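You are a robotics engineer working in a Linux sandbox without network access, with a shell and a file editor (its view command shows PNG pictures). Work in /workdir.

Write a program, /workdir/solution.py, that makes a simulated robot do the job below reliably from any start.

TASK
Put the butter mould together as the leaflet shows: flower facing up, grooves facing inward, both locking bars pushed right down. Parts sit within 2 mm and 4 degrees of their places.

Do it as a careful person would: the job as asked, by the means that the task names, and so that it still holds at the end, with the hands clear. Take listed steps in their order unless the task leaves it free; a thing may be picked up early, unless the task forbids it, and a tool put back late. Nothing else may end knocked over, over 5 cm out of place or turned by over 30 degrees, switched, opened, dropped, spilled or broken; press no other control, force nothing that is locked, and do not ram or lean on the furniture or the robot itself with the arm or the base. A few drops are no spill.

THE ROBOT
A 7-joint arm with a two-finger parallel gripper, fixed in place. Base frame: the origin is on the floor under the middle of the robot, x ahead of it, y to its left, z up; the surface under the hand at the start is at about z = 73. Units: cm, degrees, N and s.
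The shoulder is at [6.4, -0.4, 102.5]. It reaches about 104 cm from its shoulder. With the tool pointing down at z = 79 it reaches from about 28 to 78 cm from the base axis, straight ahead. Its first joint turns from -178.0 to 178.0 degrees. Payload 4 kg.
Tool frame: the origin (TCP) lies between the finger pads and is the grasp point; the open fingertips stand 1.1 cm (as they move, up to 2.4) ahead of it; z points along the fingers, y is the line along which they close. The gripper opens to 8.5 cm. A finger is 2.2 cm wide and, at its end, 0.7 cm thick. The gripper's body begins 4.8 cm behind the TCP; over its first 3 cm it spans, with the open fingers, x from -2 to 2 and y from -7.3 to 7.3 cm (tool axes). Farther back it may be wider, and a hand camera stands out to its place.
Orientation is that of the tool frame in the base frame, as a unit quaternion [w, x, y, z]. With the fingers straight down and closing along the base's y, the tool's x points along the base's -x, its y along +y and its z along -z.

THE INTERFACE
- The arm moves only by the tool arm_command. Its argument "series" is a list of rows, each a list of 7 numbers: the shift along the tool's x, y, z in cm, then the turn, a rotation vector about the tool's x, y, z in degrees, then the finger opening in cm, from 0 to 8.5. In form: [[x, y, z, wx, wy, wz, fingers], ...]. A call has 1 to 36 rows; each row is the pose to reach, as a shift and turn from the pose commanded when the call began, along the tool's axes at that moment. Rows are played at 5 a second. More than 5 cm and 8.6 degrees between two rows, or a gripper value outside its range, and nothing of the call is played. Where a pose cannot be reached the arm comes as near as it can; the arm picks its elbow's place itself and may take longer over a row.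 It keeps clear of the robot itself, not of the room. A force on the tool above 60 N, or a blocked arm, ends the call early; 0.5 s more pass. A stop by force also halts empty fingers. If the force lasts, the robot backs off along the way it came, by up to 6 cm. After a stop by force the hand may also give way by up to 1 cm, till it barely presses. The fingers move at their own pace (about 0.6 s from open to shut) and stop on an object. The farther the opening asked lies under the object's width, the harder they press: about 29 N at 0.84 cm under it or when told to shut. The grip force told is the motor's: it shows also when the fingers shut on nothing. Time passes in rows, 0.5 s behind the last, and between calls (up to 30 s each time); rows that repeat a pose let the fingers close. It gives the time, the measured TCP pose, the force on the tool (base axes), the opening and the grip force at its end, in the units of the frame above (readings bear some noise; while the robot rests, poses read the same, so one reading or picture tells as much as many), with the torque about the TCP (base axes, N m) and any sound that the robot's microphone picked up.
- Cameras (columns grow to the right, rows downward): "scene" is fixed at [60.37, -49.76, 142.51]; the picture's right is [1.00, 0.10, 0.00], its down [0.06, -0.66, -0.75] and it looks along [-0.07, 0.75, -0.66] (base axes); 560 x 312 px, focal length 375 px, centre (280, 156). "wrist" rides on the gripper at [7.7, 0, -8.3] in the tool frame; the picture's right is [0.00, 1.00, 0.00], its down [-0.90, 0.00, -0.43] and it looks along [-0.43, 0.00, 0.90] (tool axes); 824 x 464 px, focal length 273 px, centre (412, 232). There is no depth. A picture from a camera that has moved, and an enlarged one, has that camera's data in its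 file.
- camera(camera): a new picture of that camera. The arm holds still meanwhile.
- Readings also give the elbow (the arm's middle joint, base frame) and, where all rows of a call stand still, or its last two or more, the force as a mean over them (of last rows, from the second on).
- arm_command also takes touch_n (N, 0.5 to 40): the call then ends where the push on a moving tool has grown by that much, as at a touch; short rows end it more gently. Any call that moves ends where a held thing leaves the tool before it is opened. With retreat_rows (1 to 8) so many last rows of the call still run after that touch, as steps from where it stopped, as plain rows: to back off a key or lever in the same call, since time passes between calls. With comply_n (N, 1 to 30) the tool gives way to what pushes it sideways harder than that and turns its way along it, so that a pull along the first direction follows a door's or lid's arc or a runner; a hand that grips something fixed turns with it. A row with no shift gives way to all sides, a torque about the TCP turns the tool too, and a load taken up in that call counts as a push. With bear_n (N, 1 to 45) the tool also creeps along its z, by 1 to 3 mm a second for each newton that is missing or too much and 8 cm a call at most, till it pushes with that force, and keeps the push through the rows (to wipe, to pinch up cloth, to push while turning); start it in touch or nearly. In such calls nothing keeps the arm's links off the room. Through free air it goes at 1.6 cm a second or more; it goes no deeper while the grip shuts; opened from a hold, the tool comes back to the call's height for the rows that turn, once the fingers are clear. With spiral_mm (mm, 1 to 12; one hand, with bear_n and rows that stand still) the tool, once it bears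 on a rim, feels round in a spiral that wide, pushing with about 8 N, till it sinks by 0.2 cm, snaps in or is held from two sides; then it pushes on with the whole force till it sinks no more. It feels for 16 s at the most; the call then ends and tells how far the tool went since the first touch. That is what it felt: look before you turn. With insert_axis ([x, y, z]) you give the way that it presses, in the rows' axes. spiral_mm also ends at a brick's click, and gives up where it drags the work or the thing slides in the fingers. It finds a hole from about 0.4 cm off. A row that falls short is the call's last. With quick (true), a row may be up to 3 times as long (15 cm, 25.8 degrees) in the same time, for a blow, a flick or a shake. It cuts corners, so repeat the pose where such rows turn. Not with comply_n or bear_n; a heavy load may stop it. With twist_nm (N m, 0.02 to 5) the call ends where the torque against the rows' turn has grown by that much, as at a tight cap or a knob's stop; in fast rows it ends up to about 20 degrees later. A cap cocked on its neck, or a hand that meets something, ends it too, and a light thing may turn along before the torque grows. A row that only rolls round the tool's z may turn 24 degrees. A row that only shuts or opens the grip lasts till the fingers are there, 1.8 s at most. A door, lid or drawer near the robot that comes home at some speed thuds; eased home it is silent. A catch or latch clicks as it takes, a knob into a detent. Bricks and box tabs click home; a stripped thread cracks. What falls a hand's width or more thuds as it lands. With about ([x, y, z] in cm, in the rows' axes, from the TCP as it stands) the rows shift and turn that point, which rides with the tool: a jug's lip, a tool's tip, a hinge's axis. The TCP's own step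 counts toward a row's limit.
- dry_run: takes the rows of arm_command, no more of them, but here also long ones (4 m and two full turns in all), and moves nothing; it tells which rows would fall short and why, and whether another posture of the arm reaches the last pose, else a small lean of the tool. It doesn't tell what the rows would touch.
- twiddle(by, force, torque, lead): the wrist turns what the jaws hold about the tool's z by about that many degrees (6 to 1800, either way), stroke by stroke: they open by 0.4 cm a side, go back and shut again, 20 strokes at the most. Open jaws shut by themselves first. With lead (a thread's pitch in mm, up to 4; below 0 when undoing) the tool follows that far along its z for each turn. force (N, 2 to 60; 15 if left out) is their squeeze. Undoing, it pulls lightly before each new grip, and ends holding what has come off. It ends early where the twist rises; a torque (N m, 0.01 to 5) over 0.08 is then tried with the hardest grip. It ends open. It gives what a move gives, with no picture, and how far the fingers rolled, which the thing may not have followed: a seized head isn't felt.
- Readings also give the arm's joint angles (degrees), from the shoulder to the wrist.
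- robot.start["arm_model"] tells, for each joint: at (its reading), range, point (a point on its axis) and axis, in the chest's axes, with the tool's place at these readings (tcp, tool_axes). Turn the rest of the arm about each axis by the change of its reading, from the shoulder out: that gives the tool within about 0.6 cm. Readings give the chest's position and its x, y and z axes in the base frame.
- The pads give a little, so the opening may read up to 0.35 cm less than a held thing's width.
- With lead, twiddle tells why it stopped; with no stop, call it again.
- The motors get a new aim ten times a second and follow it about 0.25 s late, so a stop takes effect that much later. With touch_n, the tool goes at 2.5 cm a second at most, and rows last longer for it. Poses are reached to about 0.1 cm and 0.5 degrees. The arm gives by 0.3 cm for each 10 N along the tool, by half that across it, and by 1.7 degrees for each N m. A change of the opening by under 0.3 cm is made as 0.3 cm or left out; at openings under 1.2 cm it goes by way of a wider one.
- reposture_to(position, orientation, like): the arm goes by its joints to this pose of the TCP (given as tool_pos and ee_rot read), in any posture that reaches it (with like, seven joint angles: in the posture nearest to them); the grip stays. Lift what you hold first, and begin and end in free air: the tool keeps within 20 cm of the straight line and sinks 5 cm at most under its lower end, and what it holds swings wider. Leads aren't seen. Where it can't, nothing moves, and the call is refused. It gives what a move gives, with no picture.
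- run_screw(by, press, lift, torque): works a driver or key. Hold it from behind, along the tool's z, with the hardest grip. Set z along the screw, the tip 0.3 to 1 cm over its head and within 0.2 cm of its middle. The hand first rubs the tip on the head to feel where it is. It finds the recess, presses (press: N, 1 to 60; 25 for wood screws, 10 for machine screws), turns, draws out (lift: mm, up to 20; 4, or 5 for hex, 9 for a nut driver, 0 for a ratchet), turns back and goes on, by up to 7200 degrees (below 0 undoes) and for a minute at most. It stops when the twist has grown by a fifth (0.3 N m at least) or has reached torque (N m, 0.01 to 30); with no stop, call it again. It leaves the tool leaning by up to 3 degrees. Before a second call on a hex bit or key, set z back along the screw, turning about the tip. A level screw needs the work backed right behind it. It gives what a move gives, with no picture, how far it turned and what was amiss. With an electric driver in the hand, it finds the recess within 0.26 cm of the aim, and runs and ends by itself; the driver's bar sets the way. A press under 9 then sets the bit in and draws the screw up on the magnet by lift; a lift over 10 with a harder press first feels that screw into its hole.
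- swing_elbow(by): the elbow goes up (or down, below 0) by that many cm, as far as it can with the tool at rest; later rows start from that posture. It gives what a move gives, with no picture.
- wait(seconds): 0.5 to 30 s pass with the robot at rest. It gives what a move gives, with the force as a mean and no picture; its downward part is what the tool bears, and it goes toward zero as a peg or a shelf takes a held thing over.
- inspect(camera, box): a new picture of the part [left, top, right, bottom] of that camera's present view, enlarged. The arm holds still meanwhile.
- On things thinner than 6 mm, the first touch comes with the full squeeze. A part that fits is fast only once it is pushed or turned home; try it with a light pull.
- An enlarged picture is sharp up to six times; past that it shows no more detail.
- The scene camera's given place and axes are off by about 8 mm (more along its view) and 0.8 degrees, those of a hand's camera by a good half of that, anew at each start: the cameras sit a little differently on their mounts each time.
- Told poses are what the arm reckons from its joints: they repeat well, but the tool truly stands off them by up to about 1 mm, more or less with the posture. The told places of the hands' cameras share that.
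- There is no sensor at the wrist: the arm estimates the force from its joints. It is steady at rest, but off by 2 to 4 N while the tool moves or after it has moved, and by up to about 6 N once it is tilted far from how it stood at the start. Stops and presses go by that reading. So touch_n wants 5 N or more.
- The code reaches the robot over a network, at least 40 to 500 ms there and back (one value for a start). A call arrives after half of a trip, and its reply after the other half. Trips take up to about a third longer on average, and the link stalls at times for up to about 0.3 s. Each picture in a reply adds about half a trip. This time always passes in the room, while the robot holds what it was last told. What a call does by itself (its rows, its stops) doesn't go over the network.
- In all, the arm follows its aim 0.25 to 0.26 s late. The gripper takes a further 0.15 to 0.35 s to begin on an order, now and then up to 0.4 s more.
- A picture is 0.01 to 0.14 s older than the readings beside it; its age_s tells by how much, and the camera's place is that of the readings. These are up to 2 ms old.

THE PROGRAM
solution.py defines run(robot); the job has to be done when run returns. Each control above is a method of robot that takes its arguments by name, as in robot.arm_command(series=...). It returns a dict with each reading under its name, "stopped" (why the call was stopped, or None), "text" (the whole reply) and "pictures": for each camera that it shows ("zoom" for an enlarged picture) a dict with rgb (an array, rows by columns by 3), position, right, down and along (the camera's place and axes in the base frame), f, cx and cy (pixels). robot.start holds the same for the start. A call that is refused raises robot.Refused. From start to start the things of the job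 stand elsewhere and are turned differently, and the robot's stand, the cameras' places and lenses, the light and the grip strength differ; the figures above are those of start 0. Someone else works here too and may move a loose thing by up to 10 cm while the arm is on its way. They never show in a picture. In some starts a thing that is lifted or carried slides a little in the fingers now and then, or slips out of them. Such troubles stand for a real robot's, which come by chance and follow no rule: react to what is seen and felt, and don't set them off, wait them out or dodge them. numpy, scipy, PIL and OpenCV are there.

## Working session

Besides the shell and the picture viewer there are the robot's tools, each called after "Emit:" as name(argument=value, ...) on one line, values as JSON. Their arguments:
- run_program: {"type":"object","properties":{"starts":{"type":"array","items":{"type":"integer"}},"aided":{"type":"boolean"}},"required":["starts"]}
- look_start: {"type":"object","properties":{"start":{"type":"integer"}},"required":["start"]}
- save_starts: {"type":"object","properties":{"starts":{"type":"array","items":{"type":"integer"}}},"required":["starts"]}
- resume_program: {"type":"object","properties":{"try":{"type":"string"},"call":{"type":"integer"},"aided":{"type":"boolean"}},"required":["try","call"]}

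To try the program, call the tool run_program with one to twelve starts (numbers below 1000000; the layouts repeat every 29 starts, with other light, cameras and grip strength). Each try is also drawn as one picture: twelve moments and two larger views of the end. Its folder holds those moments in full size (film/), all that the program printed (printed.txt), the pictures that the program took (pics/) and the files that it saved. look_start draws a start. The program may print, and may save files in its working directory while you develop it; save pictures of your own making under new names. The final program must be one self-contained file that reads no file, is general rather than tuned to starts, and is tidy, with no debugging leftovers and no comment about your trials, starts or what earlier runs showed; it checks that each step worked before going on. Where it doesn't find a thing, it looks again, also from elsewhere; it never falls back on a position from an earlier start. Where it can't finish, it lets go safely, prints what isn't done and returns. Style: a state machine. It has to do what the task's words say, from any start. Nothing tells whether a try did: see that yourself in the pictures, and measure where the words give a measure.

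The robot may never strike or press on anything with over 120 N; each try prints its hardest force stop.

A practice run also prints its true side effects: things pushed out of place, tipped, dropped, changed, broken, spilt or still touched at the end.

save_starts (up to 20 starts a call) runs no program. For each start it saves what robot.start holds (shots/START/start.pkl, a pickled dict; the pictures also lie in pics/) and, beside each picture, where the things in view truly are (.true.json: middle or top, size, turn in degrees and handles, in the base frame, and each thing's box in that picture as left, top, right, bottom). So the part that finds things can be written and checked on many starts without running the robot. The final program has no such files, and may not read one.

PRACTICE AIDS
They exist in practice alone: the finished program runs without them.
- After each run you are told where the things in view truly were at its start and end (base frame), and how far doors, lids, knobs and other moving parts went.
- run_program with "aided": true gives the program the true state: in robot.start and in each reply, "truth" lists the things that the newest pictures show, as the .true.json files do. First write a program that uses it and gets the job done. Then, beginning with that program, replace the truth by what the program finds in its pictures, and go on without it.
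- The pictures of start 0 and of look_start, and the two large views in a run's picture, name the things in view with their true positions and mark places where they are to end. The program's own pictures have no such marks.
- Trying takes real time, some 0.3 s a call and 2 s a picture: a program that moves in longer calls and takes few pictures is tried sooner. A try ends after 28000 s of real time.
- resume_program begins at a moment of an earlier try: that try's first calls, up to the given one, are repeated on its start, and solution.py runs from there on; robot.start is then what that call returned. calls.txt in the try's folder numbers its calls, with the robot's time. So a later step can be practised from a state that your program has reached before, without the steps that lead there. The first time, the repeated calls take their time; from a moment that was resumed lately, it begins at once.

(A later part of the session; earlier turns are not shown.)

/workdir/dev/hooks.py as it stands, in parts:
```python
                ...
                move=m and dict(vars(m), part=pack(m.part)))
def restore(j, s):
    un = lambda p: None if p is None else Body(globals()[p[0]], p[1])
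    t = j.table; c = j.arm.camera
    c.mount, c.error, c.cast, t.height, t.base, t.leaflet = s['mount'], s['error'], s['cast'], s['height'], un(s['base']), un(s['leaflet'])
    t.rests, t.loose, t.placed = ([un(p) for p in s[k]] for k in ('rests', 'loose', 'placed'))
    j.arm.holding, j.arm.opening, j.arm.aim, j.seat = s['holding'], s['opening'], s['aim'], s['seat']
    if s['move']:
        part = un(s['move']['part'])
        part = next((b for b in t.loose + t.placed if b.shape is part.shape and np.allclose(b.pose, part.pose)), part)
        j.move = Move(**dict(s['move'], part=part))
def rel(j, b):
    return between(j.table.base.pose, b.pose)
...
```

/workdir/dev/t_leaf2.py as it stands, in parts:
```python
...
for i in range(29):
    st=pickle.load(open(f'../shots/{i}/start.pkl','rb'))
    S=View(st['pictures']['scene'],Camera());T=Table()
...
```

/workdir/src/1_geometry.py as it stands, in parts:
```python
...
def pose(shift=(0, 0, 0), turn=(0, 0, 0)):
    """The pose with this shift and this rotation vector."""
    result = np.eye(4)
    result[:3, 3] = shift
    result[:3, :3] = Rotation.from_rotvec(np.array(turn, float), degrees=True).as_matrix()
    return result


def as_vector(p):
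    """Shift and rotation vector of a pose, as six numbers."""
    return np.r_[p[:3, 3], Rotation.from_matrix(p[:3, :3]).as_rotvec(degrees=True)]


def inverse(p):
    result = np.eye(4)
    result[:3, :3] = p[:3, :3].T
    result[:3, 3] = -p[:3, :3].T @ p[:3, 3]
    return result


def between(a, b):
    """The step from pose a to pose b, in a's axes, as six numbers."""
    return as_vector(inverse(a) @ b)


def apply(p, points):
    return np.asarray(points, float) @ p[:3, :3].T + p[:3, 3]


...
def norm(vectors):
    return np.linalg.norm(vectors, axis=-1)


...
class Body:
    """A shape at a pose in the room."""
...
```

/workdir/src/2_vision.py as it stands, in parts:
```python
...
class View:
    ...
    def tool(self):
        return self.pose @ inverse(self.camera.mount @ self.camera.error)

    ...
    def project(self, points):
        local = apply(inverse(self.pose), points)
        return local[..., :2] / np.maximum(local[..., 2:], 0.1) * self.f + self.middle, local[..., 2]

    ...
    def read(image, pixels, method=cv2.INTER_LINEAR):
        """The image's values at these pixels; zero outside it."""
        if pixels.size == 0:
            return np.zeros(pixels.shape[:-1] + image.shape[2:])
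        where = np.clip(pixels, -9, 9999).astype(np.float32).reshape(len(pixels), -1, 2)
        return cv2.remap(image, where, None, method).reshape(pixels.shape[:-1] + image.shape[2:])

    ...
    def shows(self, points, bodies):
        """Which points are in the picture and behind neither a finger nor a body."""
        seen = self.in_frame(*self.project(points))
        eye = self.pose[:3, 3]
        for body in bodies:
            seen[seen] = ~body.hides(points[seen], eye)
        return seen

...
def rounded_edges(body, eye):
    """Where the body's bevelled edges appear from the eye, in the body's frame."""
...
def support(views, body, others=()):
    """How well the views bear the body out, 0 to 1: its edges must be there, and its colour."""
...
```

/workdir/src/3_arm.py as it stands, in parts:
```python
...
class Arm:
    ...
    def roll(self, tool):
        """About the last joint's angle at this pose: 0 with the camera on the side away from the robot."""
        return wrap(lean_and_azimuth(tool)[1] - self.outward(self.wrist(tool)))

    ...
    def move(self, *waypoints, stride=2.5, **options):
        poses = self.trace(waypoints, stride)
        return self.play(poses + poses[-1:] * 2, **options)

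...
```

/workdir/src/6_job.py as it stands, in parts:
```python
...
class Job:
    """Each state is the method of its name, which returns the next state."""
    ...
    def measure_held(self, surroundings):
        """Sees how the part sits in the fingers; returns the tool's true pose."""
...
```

```bash
cd /workdir; ls runs/011_start14 | head -30 | tr '\n' ' '; cut -c1-220 runs/011_start14/trace.txt | head -150
```

```text
calls.txt film film.png pics printed.txt s000_calibrate.pkl s000_orient.pkl s014_approach.pkl s014_choose.pkl s016_grasp.pkl s019_carry.pkl s020_align.pkl s024_insert.pkl s025_release.pkl s027_check.pkl s028_approach.pkl s028_choose.pkl s030_grasp.pkl s033_carry.pkl s034_align.pkl s038_insert.pkl s039_release.pkl s041_check.pkl s042_approach.pkl s042_choose.pkl s044_grasp.pkl s047_carry.pkl s048_align.pkl s052_insert.pkl s053_release.pkl ORIENT 
CALIBRATE 
  #1 arm_command n=17 [-37.42   2.65  -3.09  -5.28  -0.21  19.42   8.5 ]  -> [52.43, 43.51, 107.33] F [1.6, -1.5, 0.0] gap 8.5 t 6.1  
  #2 pic f=581 mount [-0.01  0.07  0.    0.02  0.06 -0.06]
  #3 arm_command n=17 [11.17  4.23  1.18 -2.34 -1.6  89.05  8.5 ]  -> [43.34, 51.3, 106.69] F [1.2, -0.3, -1.3] gap 8.5 t 10.5  
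  #4 pic f=273 mount [ 0.1   0.1   0.   -0.01  0.04 -0.04]
  #5 arm_command n=12 [-17.     5.24   0.84  -6.27  23.64  28.88   8.5 ]  -> [42.94, 33.66, 104.32] F [1.0, -1.6, -1.3] gap 8.5 t 13.8  
  #6 pic f=273 mount [ 0.14  0.07 -0.01 -0.04  0.07 -0.03]
  #7 pic f=959 mount [ 0.15  0.06 -0.01 -0.05  0.07 -0.03]
  #8 arm_command n=10 [ 14.43  -0.63   5.78  -0.7  -23.14  -1.18   8.5 ]  -> [53.93, 44.4, 106.54] F [2.1, -0.2, -0.3] gap 8.5 t 17.2  
  #9 pic f=273 mount [ 0.13  0.1  -0.02 -0.04  0.16  0.05]
  #10 pic f=945 mount [ 0.13  0.1  -0.03 -0.03  0.16  0.05]
  #11 arm_command n=9 [-3.7  14.46 -0.19 -0.96  1.63 31.01  8.5 ]  -> [61.1, 31.21, 106.32] F [-0.3, -1.7, -1.0] gap 8.5 t 20.2  
  #12 pic f=273 mount [ 0.11  0.04  0.01 -0.02  0.14  0.06]
  #13 arm_command n=17 [ -5.55 -13.23  -0.98  -4.82   0.66  86.72   8.5 ]  -> [52.84, 43.0, 107.24] F [0.2, -2.6, 0.6] gap 8.5 t 24.6  
  #14 pic f=578 mount [ 0.1   0.03 -0.04  0.12 -0.02  0.06]
  base [ 54.12  45.46  73.04   0.04  -0.04 -45.06] H [ 0.12  0.33  0.08  0.1  -0.11 -0.17]
   long board [31.19 58.34 77.43] -150 [ 0. -0.  1.]
   long board [34.21 53.13 77.46] 30 [-0.  0.  1.]
   end board [67.23 19.48 76.95] 43 [-0. -0.  1.]
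   end board [63.1  23.97 76.99] 43 [0. 0. 1.]
   flower block [46.78 34.34 74.15] 138 [-0. -0.  1.]
   locking bar [39.46 42.06 74.47] 83 [0. 0. 1.]
   locking bar [54.03 27.74 74.61] 28 [ 0. -0.  1.]
   rest [32.72 55.71 74.3 ] 30 [0. 0. 1.]
   rest [65.14 21.77 74.31] 43 [-0. -0.  1.]
  cpu 9.4
CHOOSE 
  grip [ -0.    -0.     2.92  -0.    -0.   180.  ] open 7.5 goal [ -0.    0.    1.6  -0.    0.  180. ] rolls -83 -88
APPROACH flower block
  #15 arm_command n=14 [  6.48  10.54  26.79  -4.64  -2.15 -32.61   7.5 ]  -> [46.81, 34.28, 79.71] F [0.2, -2.0, -0.9] gap 7.53 t 38.0  
  #16 pic f=273 mount [ 0.09  0.01 -0.05  0.04  0.14  0.02]
GRASP flower block
  #17 arm_command n=6 [-0.12 -0.16  3.82  0.13 -0.35  0.06  7.5 ] {'touch_n': 10} -> [46.82, 34.51, 75.87] F [-0.5, -0.3, -1.2] gap 7.53 t 41.1  
  #18 arm_command n=6 [0.  0.  0.  0.  0.  0.  4.3]  -> [46.83, 34.51, 75.88] F [-0.3, -0.6, -1.0] gap 5.5 t 43.6  
  #19 arm_command n=7 [-0.01 -0.02 -3.   -0.    0.   -0.    4.3 ]  -> [46.81, 34.57, 78.91] F [1.4, -1.3, -0.5] gap 5.5 t 45.7  
CARRY flower block
  #20 arm_command n=13 [ -2.05 -13.02  -1.67  -0.09   0.23   2.53   4.3 ]  -> [54.11, 45.48, 80.61] F [1.3, -0.4, 0.1] gap 5.5 t 49.0  
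ALIGN flower block
  #21 pic f=444 mount [ 0.1  -0.   -0.03  0.06  0.12  0.04]
  held change [-0.04 -0.04  0.18 -0.16  0.72  0.24] in tool [ 0.08 -0.02  2.73] y-axis [ 0.18 57.3  -0.05]
  #22 arm_command n=6 [-0.05 -0.09  2.13 -0.05 -0.8   0.35  4.3 ]  -> [54.17, 45.56, 78.52] F [1.8, -0.5, -0.6] gap 5.5 t 51.2  
  #23 pic f=435 mount [ 0.08  0.01 -0.05 -0.05  0.12  0.06]
  held change [ 0.05 -0.05 -0.08 -0.14 -0.62 -0.02] in tool [ 0.03 -0.07  2.81] y-axis [ 0.16 57.3   0.09]
  #24 arm_command n=3 [ 0.03  0.05  0.06 -0.07  0.64 -0.11  4.3 ]  -> [54.17, 45.59, 78.39] F [0.6, -0.9, -0.2] gap 5.5 t 52.7  
  off seat [ 0.03 -0.06  0.95  0.3  -0.11 -0.22]
INSERT flower block
  #25 arm_command n=7 [ 0.01  0.03  1.08  0.12  0.05 -0.09  4.3 ] {'touch_n': 6} -> [54.15, 45.55, 77.5] F [1.6, -0.9, 3.3] gap 5.5 t 54.8  
  off seat [ 0.02 -0.03  0.06 -0.06 -0.14 -0.18]
RELEASE flower block
  #26 arm_command n=6 [0.  0.  0.  0.  0.  0.  6.3]  -> [54.11, 45.55, 77.36] F [1.2, -1.8, 0.5] gap 6.4 t 57.1  
  #27 arm_command n=8 [-0.01 -0.01 -4.3  -0.    0.    0.    6.3 ]  -> [54.16, 45.53, 81.72] F [0.7, -0.9, -1.0] gap 6.4 t 59.3  
CHECK flower block
  #28 pic f=353 mount [ 0.12 -0.03 -0.02 -0.02  0.11  0.04]
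   flower block [ 0.    0.   -0.02 -0.09 -0.19 -0.24]
CHOOSE flower block
  grip [ 0.    0.    6.85 -0.    0.    0.  ] open 3.4 goal [ 0.  -3.5  1.2  0.   0.   0. ] rolls -32 -88
APPROACH long board
  #29 arm_command n=16 [-19.41   8.83  -3.81  -0.23  -0.27 -75.43   3.4 ]  -> [34.17, 53.04, 85.51] F [1.3, -1.0, -0.9] gap 3.39 t 63.7  
  #30 pic f=273 mount [ 0.12  0.06  0.03 -0.01  0.09  0.05]
GRASP long board
  #31 arm_command n=7 [ 0.18 -0.19  4.85 -0.84 -0.13  0.36  3.4 ] {'touch_n': 10} -> [34.23, 53.32, 80.64] F [0.8, -0.3, -0.6] gap 3.35 t 67.2  
  #32 arm_command n=6 [0.  0.  0.  0.  0.  0.  0.2]  -> [34.22, 53.32, 80.65] F [0.7, 0.2, -0.6] gap 1.4 t 69.5  
  #33 arm_command n=7 [-0.03  0.04 -3.    0.    0.    0.    0.2 ]  -> [34.22, 53.3, 83.67] F [1.9, -0.3, -2.6] gap 1.4 t 71.5  
CARRY long board
  #34 arm_command n=19 [ 9.98 17.65 -0.8   0.98 -0.08 75.    0.2 ]  -> [51.66, 42.94, 84.62] F [0.9, -1.6, -1.4] gap 1.4 t 76.0  
ALIGN long board
  #35 pic f=276 mount [ 0.1  -0.01 -0.   -0.    0.12  0.07]
  held change [ 0.05  0.08  0.07  0.16 -0.38 -0.06] in tool [ 0.03 -0.08  6.77] y-axis [ -0.06 -57.3   -0.21]
  #36 arm_command n=6 [-0.05 -0.08  2.1  -0.27 -0.5   0.15  0.2 ]  -> [51.69, 43.08, 82.46] F [1.0, -1.5, -2.4] gap 1.4 t 78.2  
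  #37 pic f=276 mount [ 0.11  0.   -0.05  0.01  0.06 -0.  ]
  held change [-0.02  0.03 -0.01  0.14  0.1  -0.08] in tool [ 0.02 -0.1   6.79] y-axis [  0.02 -57.3   -0.36]
  #38 arm_command n=3 [-0.    0.02  0.1  -0.15  0.01 -0.16  0.2 ]  -> [51.7, 43.1, 82.42] F [1.0, -1.6, -2.6] gap 1.4 t 79.8  
  off seat [-0.01  0.07  1.42  0.02 -0.11 -0.38]
INSERT long board
  #39 arm_command n=9 [ 0.02  0.02  1.51 -0.01 -0.04 -0.15  0.2 ] {'touch_n': 6} -> [51.68, 43.08, 81.03] F [1.4, -2.1, 1.6] gap 1.4 t 82.3  
  off seat [-0.03  0.05  0.03  0.19  0.08  0.13]
RELEASE long board
  #40 arm_command n=6 [0.  0.  0.  0.  0.  0.  2.2]  -> [51.65, 43.03, 80.89] F [1.7, -2.3, 0.2] gap 2.18 t 84.6  
  #41 arm_command n=10 [-0.04  0.01 -5.8   0.    0.   -0.    2.2 ]  -> [51.65, 43.0, 86.67] F [0.7, -1.6, -0.3] gap 2.18 t 87.2  
CHECK long board
  #42 pic f=434 mount [ 0.09  0.01 -0.01  0.11  0.14 -0.  ]
   flower block [-0.    0.   -0.02 -0.02 -0.15 -0.28]
   long board [-0.03  0.03 -0.01  0.21  0.12  0.09]
CHOOSE long board
  grip [ -0.    -0.     6.85  -0.    -0.   180.  ] open 3.4 goal [  0.    3.5   1.2  -0.    0.  180. ] rolls -37 -89
APPROACH long board
  #43 arm_command n=15 [-25.3    3.62   1.4   -0.21   0.25 -75.04   3.4 ]  -> [31.19, 58.31, 85.58] F [2.0, -1.5, -0.2] gap 3.39 t 91.7  
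  #44 pic f=273 mount [ 0.16  0.04 -0.02 -0.1   0.03  0.01]
GRASP long board
  #45 arm_command n=7 [ 0.11 -0.18  4.94  0.41 -0.08  0.44  3.4 ] {'touch_n': 10} -> [31.13, 58.56, 80.61] F [1.2, -0.6, 0.0] gap 3.39 t 95.3  
  #46 arm_command n=6 [0.  0.  0.  0.  0.  0.  0.2]  -> [31.15, 58.58, 80.56] F [-0.8, -0.6, 0.3] gap 1.4 t 97.7  
  #47 arm_command n=7 [-0.02 -0.02 -3.   -0.    0.    0.    0.2 ]  -> [31.21, 58.58, 83.6] F [-0.6, -1.2, -2.3] gap 1.4 t 99.8  
CARRY long board
  #48 arm_command n=19 [16.92 21.78 -1.21  0.06  0.67 74.69  0.2 ]  -> [56.64, 48.01, 84.44] F [0.6, 1.9, -0.3] gap 1.4 t 104.3  
ALIGN long board
  #49 pic f=275 mount [ 0.13 -0.06 -0.01 -0.02  0.14  0.06]
  held change [-0.04 -0.1  -0.21  0.03  0.34  0.17] in tool [ 0.05 -0.    6.98] y-axis [ 0.2  57.3  -0.15]
  #50 arm_command n=5 [-0.03 -0.02  1.73  0.14 -0.33  0.12  0.2 ]  -> [56.68, 48.05, 82.75] F [0.0, -1.2, -1.1] gap 1.4 t 106.3  
  #51 pic f=279 mount [ 0.13 -0.02 -0.03  0.05  0.06  0.06]
  held change [ 0.03  0.01 -0.03  0.07 -0.15  0.05] in tool [0.02 0.   7.02] y-axis [ 0.25 57.3  -0.22]
  #52 arm_command n=3 [ 0.01  0.02  0.1  -0.04  0.12  0.05  0.2 ]  -> [56.68, 48.05, 82.64] F [0.1, -1.2, -1.1] gap 1.4 t 107.9  
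  off seat [ 0.01 -0.05  1.42 -0.07 -0.19  0.13]
INSERT long board
  #53 arm_command n=9 [ 0.01  0.03  1.51 -0.03  0.08  0.05  0.2 ] {'touch_n': 6} -> [56.6, 48.02, 81.21] F [0.8, -1.7, 0.6] gap 1.4 t 110.3  
  off seat [ 0.05  0.03 -0.01 -0.07 -0.19  0.17]
RELEASE long board
  #54 arm_command n=6 [0.  0.  0.  0.  0.  0.  2.2]  -> [56.64, 48.03, 81.13] F [0.2, -1.1, -0.6] gap 2.18 t 112.4  
  #55 arm_command n=10 [-0.03 -0.03 -5.8  -0.    0.   -0.    2.2 ]  -> [56.68, 48.02, 86.94] F [0.5, -2.8, 1.0] gap 2.18 t 115.1  
CHECK long board
  #56 pic f=438 mount [ 0.12  0.   -0.01 -0.07  0.03  0.11]
   flower block [ 0.   -0.04 -0.02 -0.03 -0.15 -0.25]
   long board [-0.03 -0.    0.02  0.11  0.13 -0.06]
   long board [ 0.05  0.01 -0.02  0.17 -0.18  0.  ]
CHOOSE long board
  grip [ 0.    0.    6.05 -0.    0.    0.  ] open 3.0 goal [-5.48  0.    2.2  -0.    0.   90.08] rolls 20 -3
APPROACH end board
  #57 arm_command n=16 [ 21.56  12.46   2.37   0.1   -0.16 -87.9    3.  ]  -> [62.92, 23.91, 84.38] F [2.1, -0.6, 0.2] gap 3.0 t 120.3  
  #58 pic f=273 mount [ 0.14  0.05  0.02 -0.06  0.06  0.02]
GRASP end board
  #59 arm_command n=7 [ 0.25 -0.03  4.5  -0.6  -0.07  0.12  3.  ] {'touch_n': 10} -> [63.11, 24.19, 79.85] F [0.8, -1.5, 0.3] gap 3.0 t 123.4  
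  #60 arm_command n=6 [0. 0. 0. 0. 0. 0. 0.]  -> [63.13, 24.17, 79.86] F [1.1, -1.7, 0.5] gap 1.01 t 125.7  
  #61 arm_command n=7 [ 0.01  0.   -3.    0.   -0.    0.    0.  ]  -> [63.14, 24.19, 82.91] F [1.3, -3.0, -0.5] gap 1.01 t 127.8  
CARRY end board
  #62 arm_command n=16 [  7.66 -27.21  -7.05   0.05  -0.27  -2.47   0.  ]  -> [50.33, 49.4, 89.95] F [1.8, -1.4, -0.9] gap 1.01 t 131.7  
ALIGN end board
  #63 pic f=491 mount [0.15 0.09 0.01 0.03 0.05 0.02]
  held change [ 0.16  0.05 -0.84  0.05  0.17  0.08] in tool [ 0.13 -0.05  6.87] y-axis [  0.05 -57.3    0.06]
  #64 arm_command n=4 [-0.1  -0.13  1.13  0.03 -0.14  0.07  0.  ]  -> [50.23, 49.38, 88.79] F [0.4, -2.1, -1.6] gap 1.01 t 133.5  
  #65 pic f=525 mount [ 0.13  0.1  -0.01 -0.01  0.07  0.03]
  held change [ 0.26  0.02 -0.26  0.21 -2.82  0.04] in tool [ 0.39 -0.07  7.13] y-axis [ -0.   -57.3   -0.15]
  #66 arm_command n=3 [ 0.08 -0.01 -0.17 -0.14 -2.61  0.01  0.  ]  -> [50.2, 49.52, 88.97] F [0.3, -1.6, -0.4] gap 1.01 t 135.1  
  off seat [ 0.04  0.08  6.6   0.07 -0.19  0.09]
INSERT end board
  #67 arm_command n=29 [ 0.32  0.02  6.69 -0.03 -0.08  0.04  0.  ] {'touch_n': 6} -> [50.23, 49.49, 88.73] F [1.0, -1.8, 0.0] gap 1.01 t 136.7 stopped in row 4: the force on the tool changed by as much as was asked; the 
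  off seat [ 0.03  0.02  6.36 -0.03 -0.14  0.1 ]
RELEASE end board
  #68 arm_command n=6 [0.  0.  0.  0.  0.  0.  1.8]  -> [50.23, 49.49, 88.73] F [0.9, -2.1, -0.4] gap 1.79 t 138.9  
  #69 arm_command n=9 [-0.26  0.01 -5.59  0.    0.    0.    1.8 ]  -> [50.27, 49.49, 94.3] F [1.0, -1.6, 1.0] gap 1.79 t 141.4  
CHECK end board
  #70 pic f=889 mount [ 0.14  0.1  -0.01  0.03  0.    0.01]
   flower block [-0.04 -0.03 -0.02  0.01 -0.14 -0.29]
   long board [-0.01 -0.08  0.11  3.12 -0.    0.1 ]
   long board [ 0.03 -0.1   0.04  0.91 -0.11  0.17]
   end board [-0.35 -0.02  6.34 -0.63 -0.17  0.19]
CHOOSE end board
  grip [ 0.    0.    6.05 -0.    0.    0.  ] open 3.0 goal [ 5.45 -0.12  2.2  -0.    0.   90.04] rolls 24 6
APPROACH end board
  #71 arm_command n=16 [-8.85 33.1  10.29 -0.93  2.46  2.57  3.  ]  -> [67.01, 19.45, 84.57] F [0.1, -1.2, 0.2] gap 3.0 t 146.0  
  #72 pic f=273 mount [ 0.15  0.1   0.01 -0.01  0.04 -0.  ]
```

View /workdir/runs/011_start14/film.png

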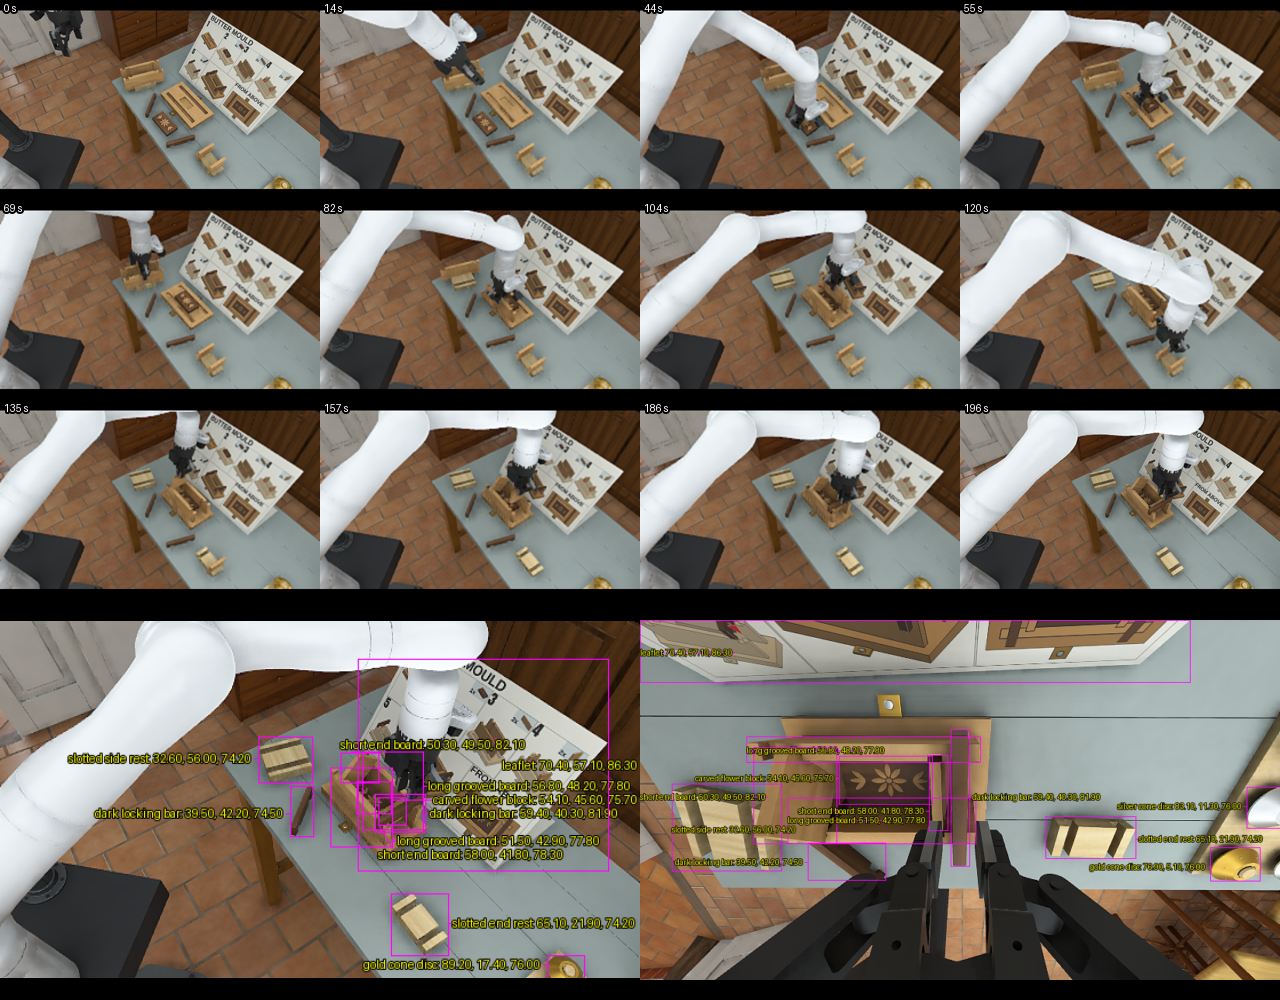

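```bash
cd /workdir; cut -c1-220 runs/011_start14/trace.txt | sed -n 151,215p | grep -v '^  File\|^    '; grep -A12 '^#67 ' runs/011_start14/texts.txt | cut -c1-400
cat > dev/lib.py <<'E'
import glob,pickle,json,time,sys,os
exec(''.join(open(f).read() for f in sorted(glob.glob('/workdir/src/*.py'))))
np.set_printoptions(suppress=True,precision=2,linewidth=200)
def draw(view,bodies,W=None,tag='',r=14):
    a=np.clip(np.exp(view.image)-20,0,255).astype(np.uint8)[...,::-1].copy()
    cs,_=cv2.findContours((view.clear<.5).astype(np.uint8),cv2.RETR_LIST,cv2.CHAIN_APPROX_NONE);cv2.drawContours(a,cs,-1,(255,0,0),1)
    for b in bodies:
        s=view.shows(apply(b.pose,b.shape.points),bodies)
        for q in view.project(apply(b.pose,rounded_edges(b,view.pose[:3,3])[s]))[0]: cv2.circle(a,tuple((q*16).astype(int).tolist()),r,(0,255,0),-1,cv2.LINE_AA,4)
    if W:a=cv2.resize(a,(W,int(W*464/824)),interpolation=cv2.INTER_AREA)
    cv2.putText(a,tag,(3,14),0,.5,(0,255,255),1)
    return a
def sheet(L,cols,fn='/workdir/dev/a.png'):
    L=list(L)
    while len(L)%cols:L.append(L[0]*0)
    cv2.imwrite(fn,np.vstack([np.hstack(L[i:i+cols]) for i in range(0,len(L),cols)]))
_h=open('/workdir/dev/hooks.py').read()
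exec(_h[_h.index('def restore'):_h.index('def rel(')])
class Fake:
    Refused=Exception
    def __init__(s,run): s.start=pickle.load(open(run+'/start.pkl','rb'));s.pic=None
    def inspect(s,**k): return dict(pictures=dict(zoom=s.pic))
def load(run,n):
    run=glob.glob(f'/workdir/runs/{run}*')[0]
    r=Fake(run);j=Job(r)
    f=glob.glob(f'{run}/v{n:03d}.pkl') if isinstance(n,int) else glob.glob(f'{run}/s{n}*.pkl')
    d=pickle.load(open(f[0],'rb'))
    if 'pic' in d:
        restore(j,d['snap']);r.pic=d['pic'];j.arm.gap=d['gap'];j.arm.tool=d['tool'];j.truth=d['truth']
    else:
        restore(j,d);j.arm.tool=j.arm.aim;j.arm.gap=j.arm.opening;j.arm.last_joint=j.arm.roll(j.arm.tool)
    s=j.arm.snap
    def snap(*a,**k):
        j.view=s(*a,**k);return j.view
    j.arm.snap=snap
    return j
E
cat > dev/t_held.py <<'E'
from lib import *
out=[]
for n in sys.argv[2:]:
    j=load(sys.argv[1],int(n));g=j.move.grip
    j.measure_held(j.move.part.corners)
    print(n,between(inverse(g),inverse(j.move.grip)),as_vector(j.view.drift),support([j.view],j.move.part))
    out.append(draw(j.view,j.table.bodies+[j.move.part],tag=n,r=18))
sheet(out,2)
E
cd dev; python t_held.py 011 63 65 79 93 37 23
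```

```text
GRASP end board
  #73 arm_command n=7 [ 0.31 -0.25  4.74  0.85  0.41 -0.07  3.  ] {'touch_n': 10} -> [67.07, 19.74, 79.82] F [-0.2, -1.9, -0.5] gap 3.0 t 149.3  
  #74 arm_command n=6 [0. 0. 0. 0. 0. 0. 0.]  -> [67.08, 19.74, 79.83] F [-0.1, -1.9, -0.7] gap 1.01 t 151.6  
  #75 arm_command n=7 [-0.    0.02 -3.    0.    0.    0.    0.  ]  -> [67.09, 19.72, 82.84] F [-0.1, -1.0, -0.3] gap 1.01 t 153.7  
CARRY end board
  #76 arm_command n=14 [  7.77 -22.27  -7.32   0.01   0.01  -2.7    0.  ]  -> [57.79, 41.45, 90.07] F [0.6, -1.6, -1.9] gap 1.01 t 157.1  
ALIGN end board
  #77 pic f=489 mount [ 0.16  0.09  0.02 -0.01  0.03  0.07]
  held change [ 0.    0.04  0.08 -0.01  0.22  0.06] in tool [ 0.05 -0.08  5.98] y-axis [ -0.13 -57.3   -0.34]
  #78 arm_command n=6 [ 0.33 -0.13  2.12  0.09  0.02  0.07  0.  ]  -> [57.9, 41.78, 87.89] F [0.1, -1.3, 1.8] gap 1.01 t 159.3  
  #79 pic f=497 mount [ 0.16  0.08 -0.03 -0.04  0.02  0.08]
  held change [ 0.    0.    0.01  0.02  0.07 -0.  ] in tool [ 0.05 -0.08  5.97] y-axis [ -0.13 -57.3   -0.36]
  #80 arm_command n=3 [-0.01  0.    0.15  0.03  0.2  -0.01  0.  ]  -> [57.91, 41.77, 87.81] F [0.8, -0.3, 2.9] gap 1.01 t 160.9  
  off seat [-0.01  0.01  6.64 -0.08  0.21  0.03]
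INSERT end board
  #81 arm_command n=29 [-0.02 -0.04  6.71  0.03  0.09  0.01  0.  ] {'touch_n': 6} -> [57.97, 41.77, 81.23] F [2.9, -0.4, 2.0] gap 1.01 t 167.4  
  off seat [ 0.03 -0.04  0.06 -0.13  0.11  0.03]
RELEASE end board
  #82 arm_command n=6 [0.  0.  0.  0.  0.  0.  1.8]  -> [57.96, 41.75, 81.03] F [0.6, -0.6, -0.2] gap 1.76 t 169.7  
  #83 arm_command n=9 [ 0.03  0.02 -5.6   0.   -0.    0.    1.8 ]  -> [57.92, 41.74, 86.64] F [0.6, -1.1, 0.6] gap 1.76 t 172.2  
CHECK end board
  #84 pic f=679 mount [ 0.12  0.03 -0.   -0.08  0.09  0.13]
   flower block [-0.01  0.01 -0.01  0.02 -0.13 -0.4 ]
   long board [-0.01 -0.02  0.12  3.82  0.09 -0.1 ]
   long board [-0.   -0.05  0.03  3.69 -0.15 -0.06]
   end board [-0.47 -0.07  6.32 -0.61 -0.18  0.46]
   end board [0.05 0.01 0.07 0.13 0.11 0.34]
CHOOSE end board
  grip [ 0.    0.    4.47 -0.    0.    0.  ] open 3.2 goal [ 7.4  -0.    6.4   0.    0.   89.83] rolls -3 8
APPROACH locking bar
  #85 arm_command n=10 [-12.71   7.13   5.91  -0.93  -0.08  17.03   3.2 ]  -> [54.07, 27.69, 80.68] F [0.6, -1.0, -0.2] gap 3.16 t 176.2  
  #86 pic f=273 mount [ 0.12  0.07  0.    0.05  0.09 -0.04]
GRASP locking bar
  #87 arm_command n=6 [ 0.41 -0.28  3.03  0.96 -1.07  0.6   3.2 ] {'touch_n': 10} -> [54.35, 28.16, 77.64] F [1.2, -0.8, -0.6] gap 3.16 t 178.9  
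  #88 arm_command n=6 [0. 0. 0. 0. 0. 0. 0.]  -> [54.34, 28.17, 77.62] F [1.1, -0.8, -0.5] gap 1.21 t 181.2  
  #89 arm_command n=7 [-0.03  0.   -3.    0.    0.   -0.    0.  ]  -> [54.29, 28.21, 80.64] F [1.6, -0.2, 0.1] gap 1.21 t 183.3  
CARRY locking bar
  #90 arm_command n=11 [  9.98  -8.44  -6.84  -0.18   0.98 -17.14   0.  ]  -> [59.37, 40.31, 87.37] F [1.5, -0.8, -1.6] gap 1.21 t 186.2  
ALIGN locking bar
  #91 pic f=428 mount [ 0.1   0.07 -0.02 -0.14  0.12 -0.02]
  held change [-0.02  0.14  0.19 -0.22 -2.93 -0.16] in tool [-0.09 -0.08  4.26] y-axis [  0.08 -57.3    0.02]
  #92 arm_command n=6 [ 0.3  -0.02  2.23  0.09 -2.5  -0.09  0.  ]  -> [59.57, 40.59, 85.12] F [0.8, 0.0, 0.6] gap 1.21 t 188.3  
  #93 pic f=428 mount [ 0.13  0.08  0.03  0.04 -0.    0.08]
  held change [-0.31 -0.02 -0.41 -0.05  2.49 -0.09] in tool [-0.38 -0.07  4.68] y-axis [  0.17 -57.3    0.07]
  #94 arm_command n=3 [ 0.09  0.02 -0.36  0.05  2.27 -0.34  0.  ]  -> [59.63, 40.58, 85.48] F [-0.8, -1.1, -0.7] gap 1.21 t 189.9  
  off seat [-0.04  0.01  1.39  0.24 -0.07 -0.17]
INSERT locking bar
  #95 arm_command n=6 [ 0.02 -0.    0.95 -0.09 -0.03 -0.07  0.  ] {'touch_n': 6} -> [59.66, 40.57, 85.0] F [-0.5, -1.3, 0.7] gap 1.21 t 191.6 stopped in row 5: the force on the tool changed by as much as was asked; the c
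  off seat [-0.03 -0.04  0.91  0.02  0.02 -0.17]
RELEASE locking bar
  #96 arm_command n=6 [0. 0. 0. 0. 0. 0. 2.]  -> [59.67, 40.58, 85.02] F [-0.2, -1.8, 1.4] gap 1.99 t 193.8  
  #97 arm_command n=8 [ 0.   -0.01 -4.4  -0.   -0.   -0.    2.  ]  -> [59.63, 40.6, 89.48] F [0.1, -2.6, 0.3] gap 1.99 t 196.1  
CHECK locking bar
  #98 pic f=773 mount [ 0.13  0.08  0.02 -0.02  0.06  0.09]
   flower block [-0.01 -0.   -0.01 -0.01 -0.12 -0.41]
   long board [ 0.01  0.    0.11  4.11  0.12 -0.14]
   long board [-0.02  0.03  0.05  4.31 -0.12 -0.07]
   end board [-0.45 -0.15  6.28 -0.6  -0.19  0.46]
   end board [ 0.05  0.01  0.06 -0.13  0.13 -0.06]
   locking bar [ 0.01 -0.03  0.87  0.2   0.1   0.23]
CHOOSE locking bar
  cpu 3.8
APPROACH 
Traceback (most recent call last):
#67 clock: 136.7
tool_pos: [50.23, 49.49, 88.73]
ee_rot: [0.01, 0.923, 0.384, -0.021]
contact_force: [1.0, -1.8, 0.0]
wrist_torque: [0.25, 0.1, 0.08]
finger_gap: 1.01
grasp_force: 37.5
joint angles: [54.1, 60.7, 22.0, 36.9, -19.0, 87.1, 4.1]
elbow: [28.0, 29.49, 122.81]
joints allow a turn about the tool's z of: [190.0, -180.0]
chest position: [0.01, -0.0, 102.5]
chest axes: [[1.0, 0.0, 0.0], [0.0, 1.0, 0.0], [0.0, 0.0, 1.0]]
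stopped in row 4: the force on the tool changed by as much as was asked; the commanded pose now lies on the row's line, as far along as the tool got
63 [ 0.16  0.05 -0.84  0.05  0.17  0.08] [ 0.    0.03  0.06 -0.06  0.   -0.01] 0.8253132981612453
65 [ 0.26  0.02 -0.26  0.21 -2.82  0.04] [ 0.    0.02  0.07 -0.02 -0.01  0.  ] 0.8788647703184727
79 [ 0.    0.    0.01  0.02  0.07 -0.  ] [-0.01  0.07  0.07 -0.01  0.04 -0.06] 0.5697987032598715
93 [-0.31 -0.02 -0.41 -0.05  2.49 -0.09] [ 0.01  0.04  0.01 -0.06 -0.   -0.  ] 0.9329463748942577
37 [-0.02  0.03 -0.01  0.14  0.1  -0.08] [ 0.01 -0.03  0.01 -0.   -0.01  0.  ] 0.9272185161937508
23 [ 0.05 -0.05 -0.08 -0.14 -0.62 -0.02] [ 0.01 -0.01  0.04 -0.    0.01  0.01] 0.9882135120676235
```

View /workdir/dev/a.png

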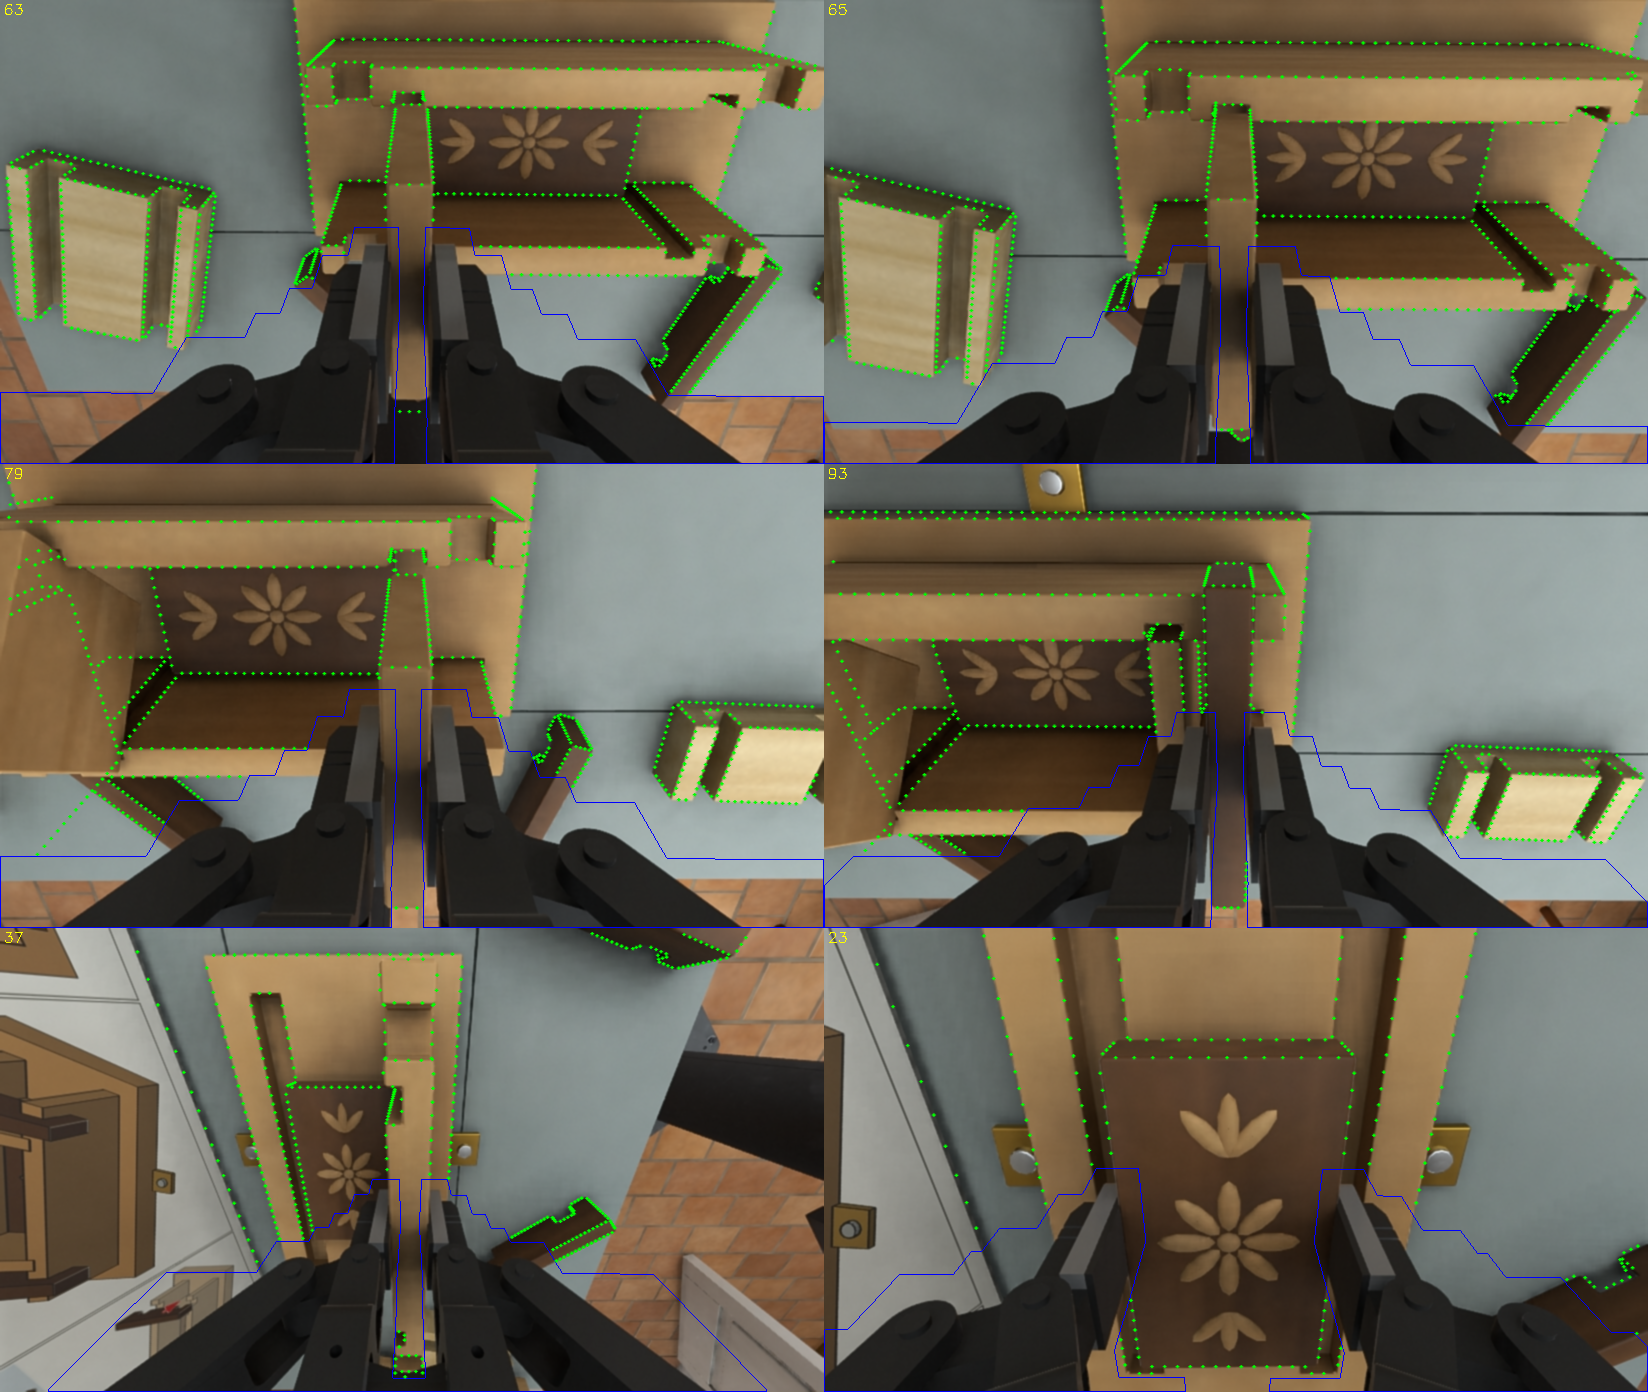

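```bash
cd /workdir/dev; cat > t_truth.py <<'E'
from lib import *
for n in sys.argv[2:]:
    j=load(sys.argv[1],int(n));g=j.move.grip
    c0=Body(j.move.part.shape,j.arm.tool@inverse(g)).centre
    j.measure_held(j.move.part.corners);p=j.move.part
    t=min(j.truth,key=lambda t:norm(np.array(t.get('centre',[0,0,0]))-p.centre))
    print(n,'pred',c0,'fit',p.centre,'tilt',np.degrees(np.arccos(p.pose[2,2])).round(1),{k:t[k] for k in t if k not in('box','size')})
E
python t_truth.py 011 21 23 35 37 49 51 63 65 77 79 91 93
```

```text
21 pred [54.13 45.44 78.8 ] fit [54.1  45.35 78.96] tilt 0.8 {'name': 'carved flower block', 'centre': [54.1, 45.5, 78.9], 'yaw': -45.0, 'tilt': 1, 'foot_top_z': [77.7, 80.1]}
23 pred [54.22 45.54 76.89] fit [54.14 45.51 76.82] tilt 0.5 {'name': 'carved flower block', 'centre': [54.1, 45.6, 76.8], 'yaw': -45.0, 'tilt': 1, 'foot_top_z': [75.6, 78.0]}
35 pred [51.65 42.96 81.38] fit [51.64 42.88 81.43] tilt 0.6 {'name': 'long grooved board', 'centre': [51.6, 43.0, 81.4], 'yaw': -45.0, 'tilt': 1, 'foot_top_z': [77.7, 85.0]}
37 pred [51.72 43.13 79.29] fit [51.66 43.02 79.3 ] tilt 0.2 {'name': 'long grooved board', 'centre': [51.6, 43.2, 79.2], 'yaw': -45.0, 'tilt': 0, 'foot_top_z': [75.6, 82.9]}
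49 pred [56.58 47.96 81.27] fit [56.61 47.88 81.07] tilt 0.4 {'name': 'long grooved board', 'centre': [56.6, 48.0, 81.0], 'yaw': 135.0, 'tilt': 0, 'foot_top_z': [77.3, 84.7]}
51 pred [56.7  48.09 79.37] fit [56.62 47.97 79.37] tilt 0.2 {'name': 'long grooved board', 'centre': [56.6, 48.1, 79.3], 'yaw': 135.0, 'tilt': 0, 'foot_top_z': [75.7, 82.9]}
63 pred [50.29 49.38 87.02] fit [50.4  49.32 86.17] tilt 0.2 {'name': 'short end board', 'centre': [50.3, 49.4, 85.6], 'yaw': -45.0, 'tilt': 1, 'foot_top_z': [82.4, 88.8]}
65 pred [50.26 49.48 85.02] fit [50.33 49.35 84.76] tilt 2.3 {'name': 'short end board', 'centre': [50.1, 49.3, 84.5], 'yaw': -45.0, 'tilt': 0, 'foot_top_z': [81.3, 87.6]}
77 pred [57.82 41.48 87.12] fit [57.77 41.26 87.16] tilt 0.1 {'name': 'short end board', 'centre': [57.8, 41.5, 87.1], 'yaw': -45.0, 'tilt': 0, 'foot_top_z': [84.0, 90.3]}
79 pred [57.91 41.85 85.01] fit [57.92 41.62 85.06] tilt 0.2 {'name': 'short end board', 'centre': [57.9, 41.8, 85.0], 'yaw': -45.0, 'tilt': 0, 'foot_top_z': [81.9, 88.1]}
91 pred [59.38 40.24 84.42] fit [59.22 40.09 84.66] tilt 2.6 {'name': 'dark locking bar', 'centre': [59.1, 40.0, 84.3], 'yaw': 135.0, 'tilt': 3, 'foot_top_z': [82.7, 85.9]}
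93 pred [59.33 40.46 82.37] fit [59.18 40.08 81.99] tilt 2.2 {'name': 'dark locking bar', 'centre': [59.2, 40.2, 82.0], 'yaw': 135.0, 'tilt': 2, 'foot_top_z': [80.4, 83.6]}
```

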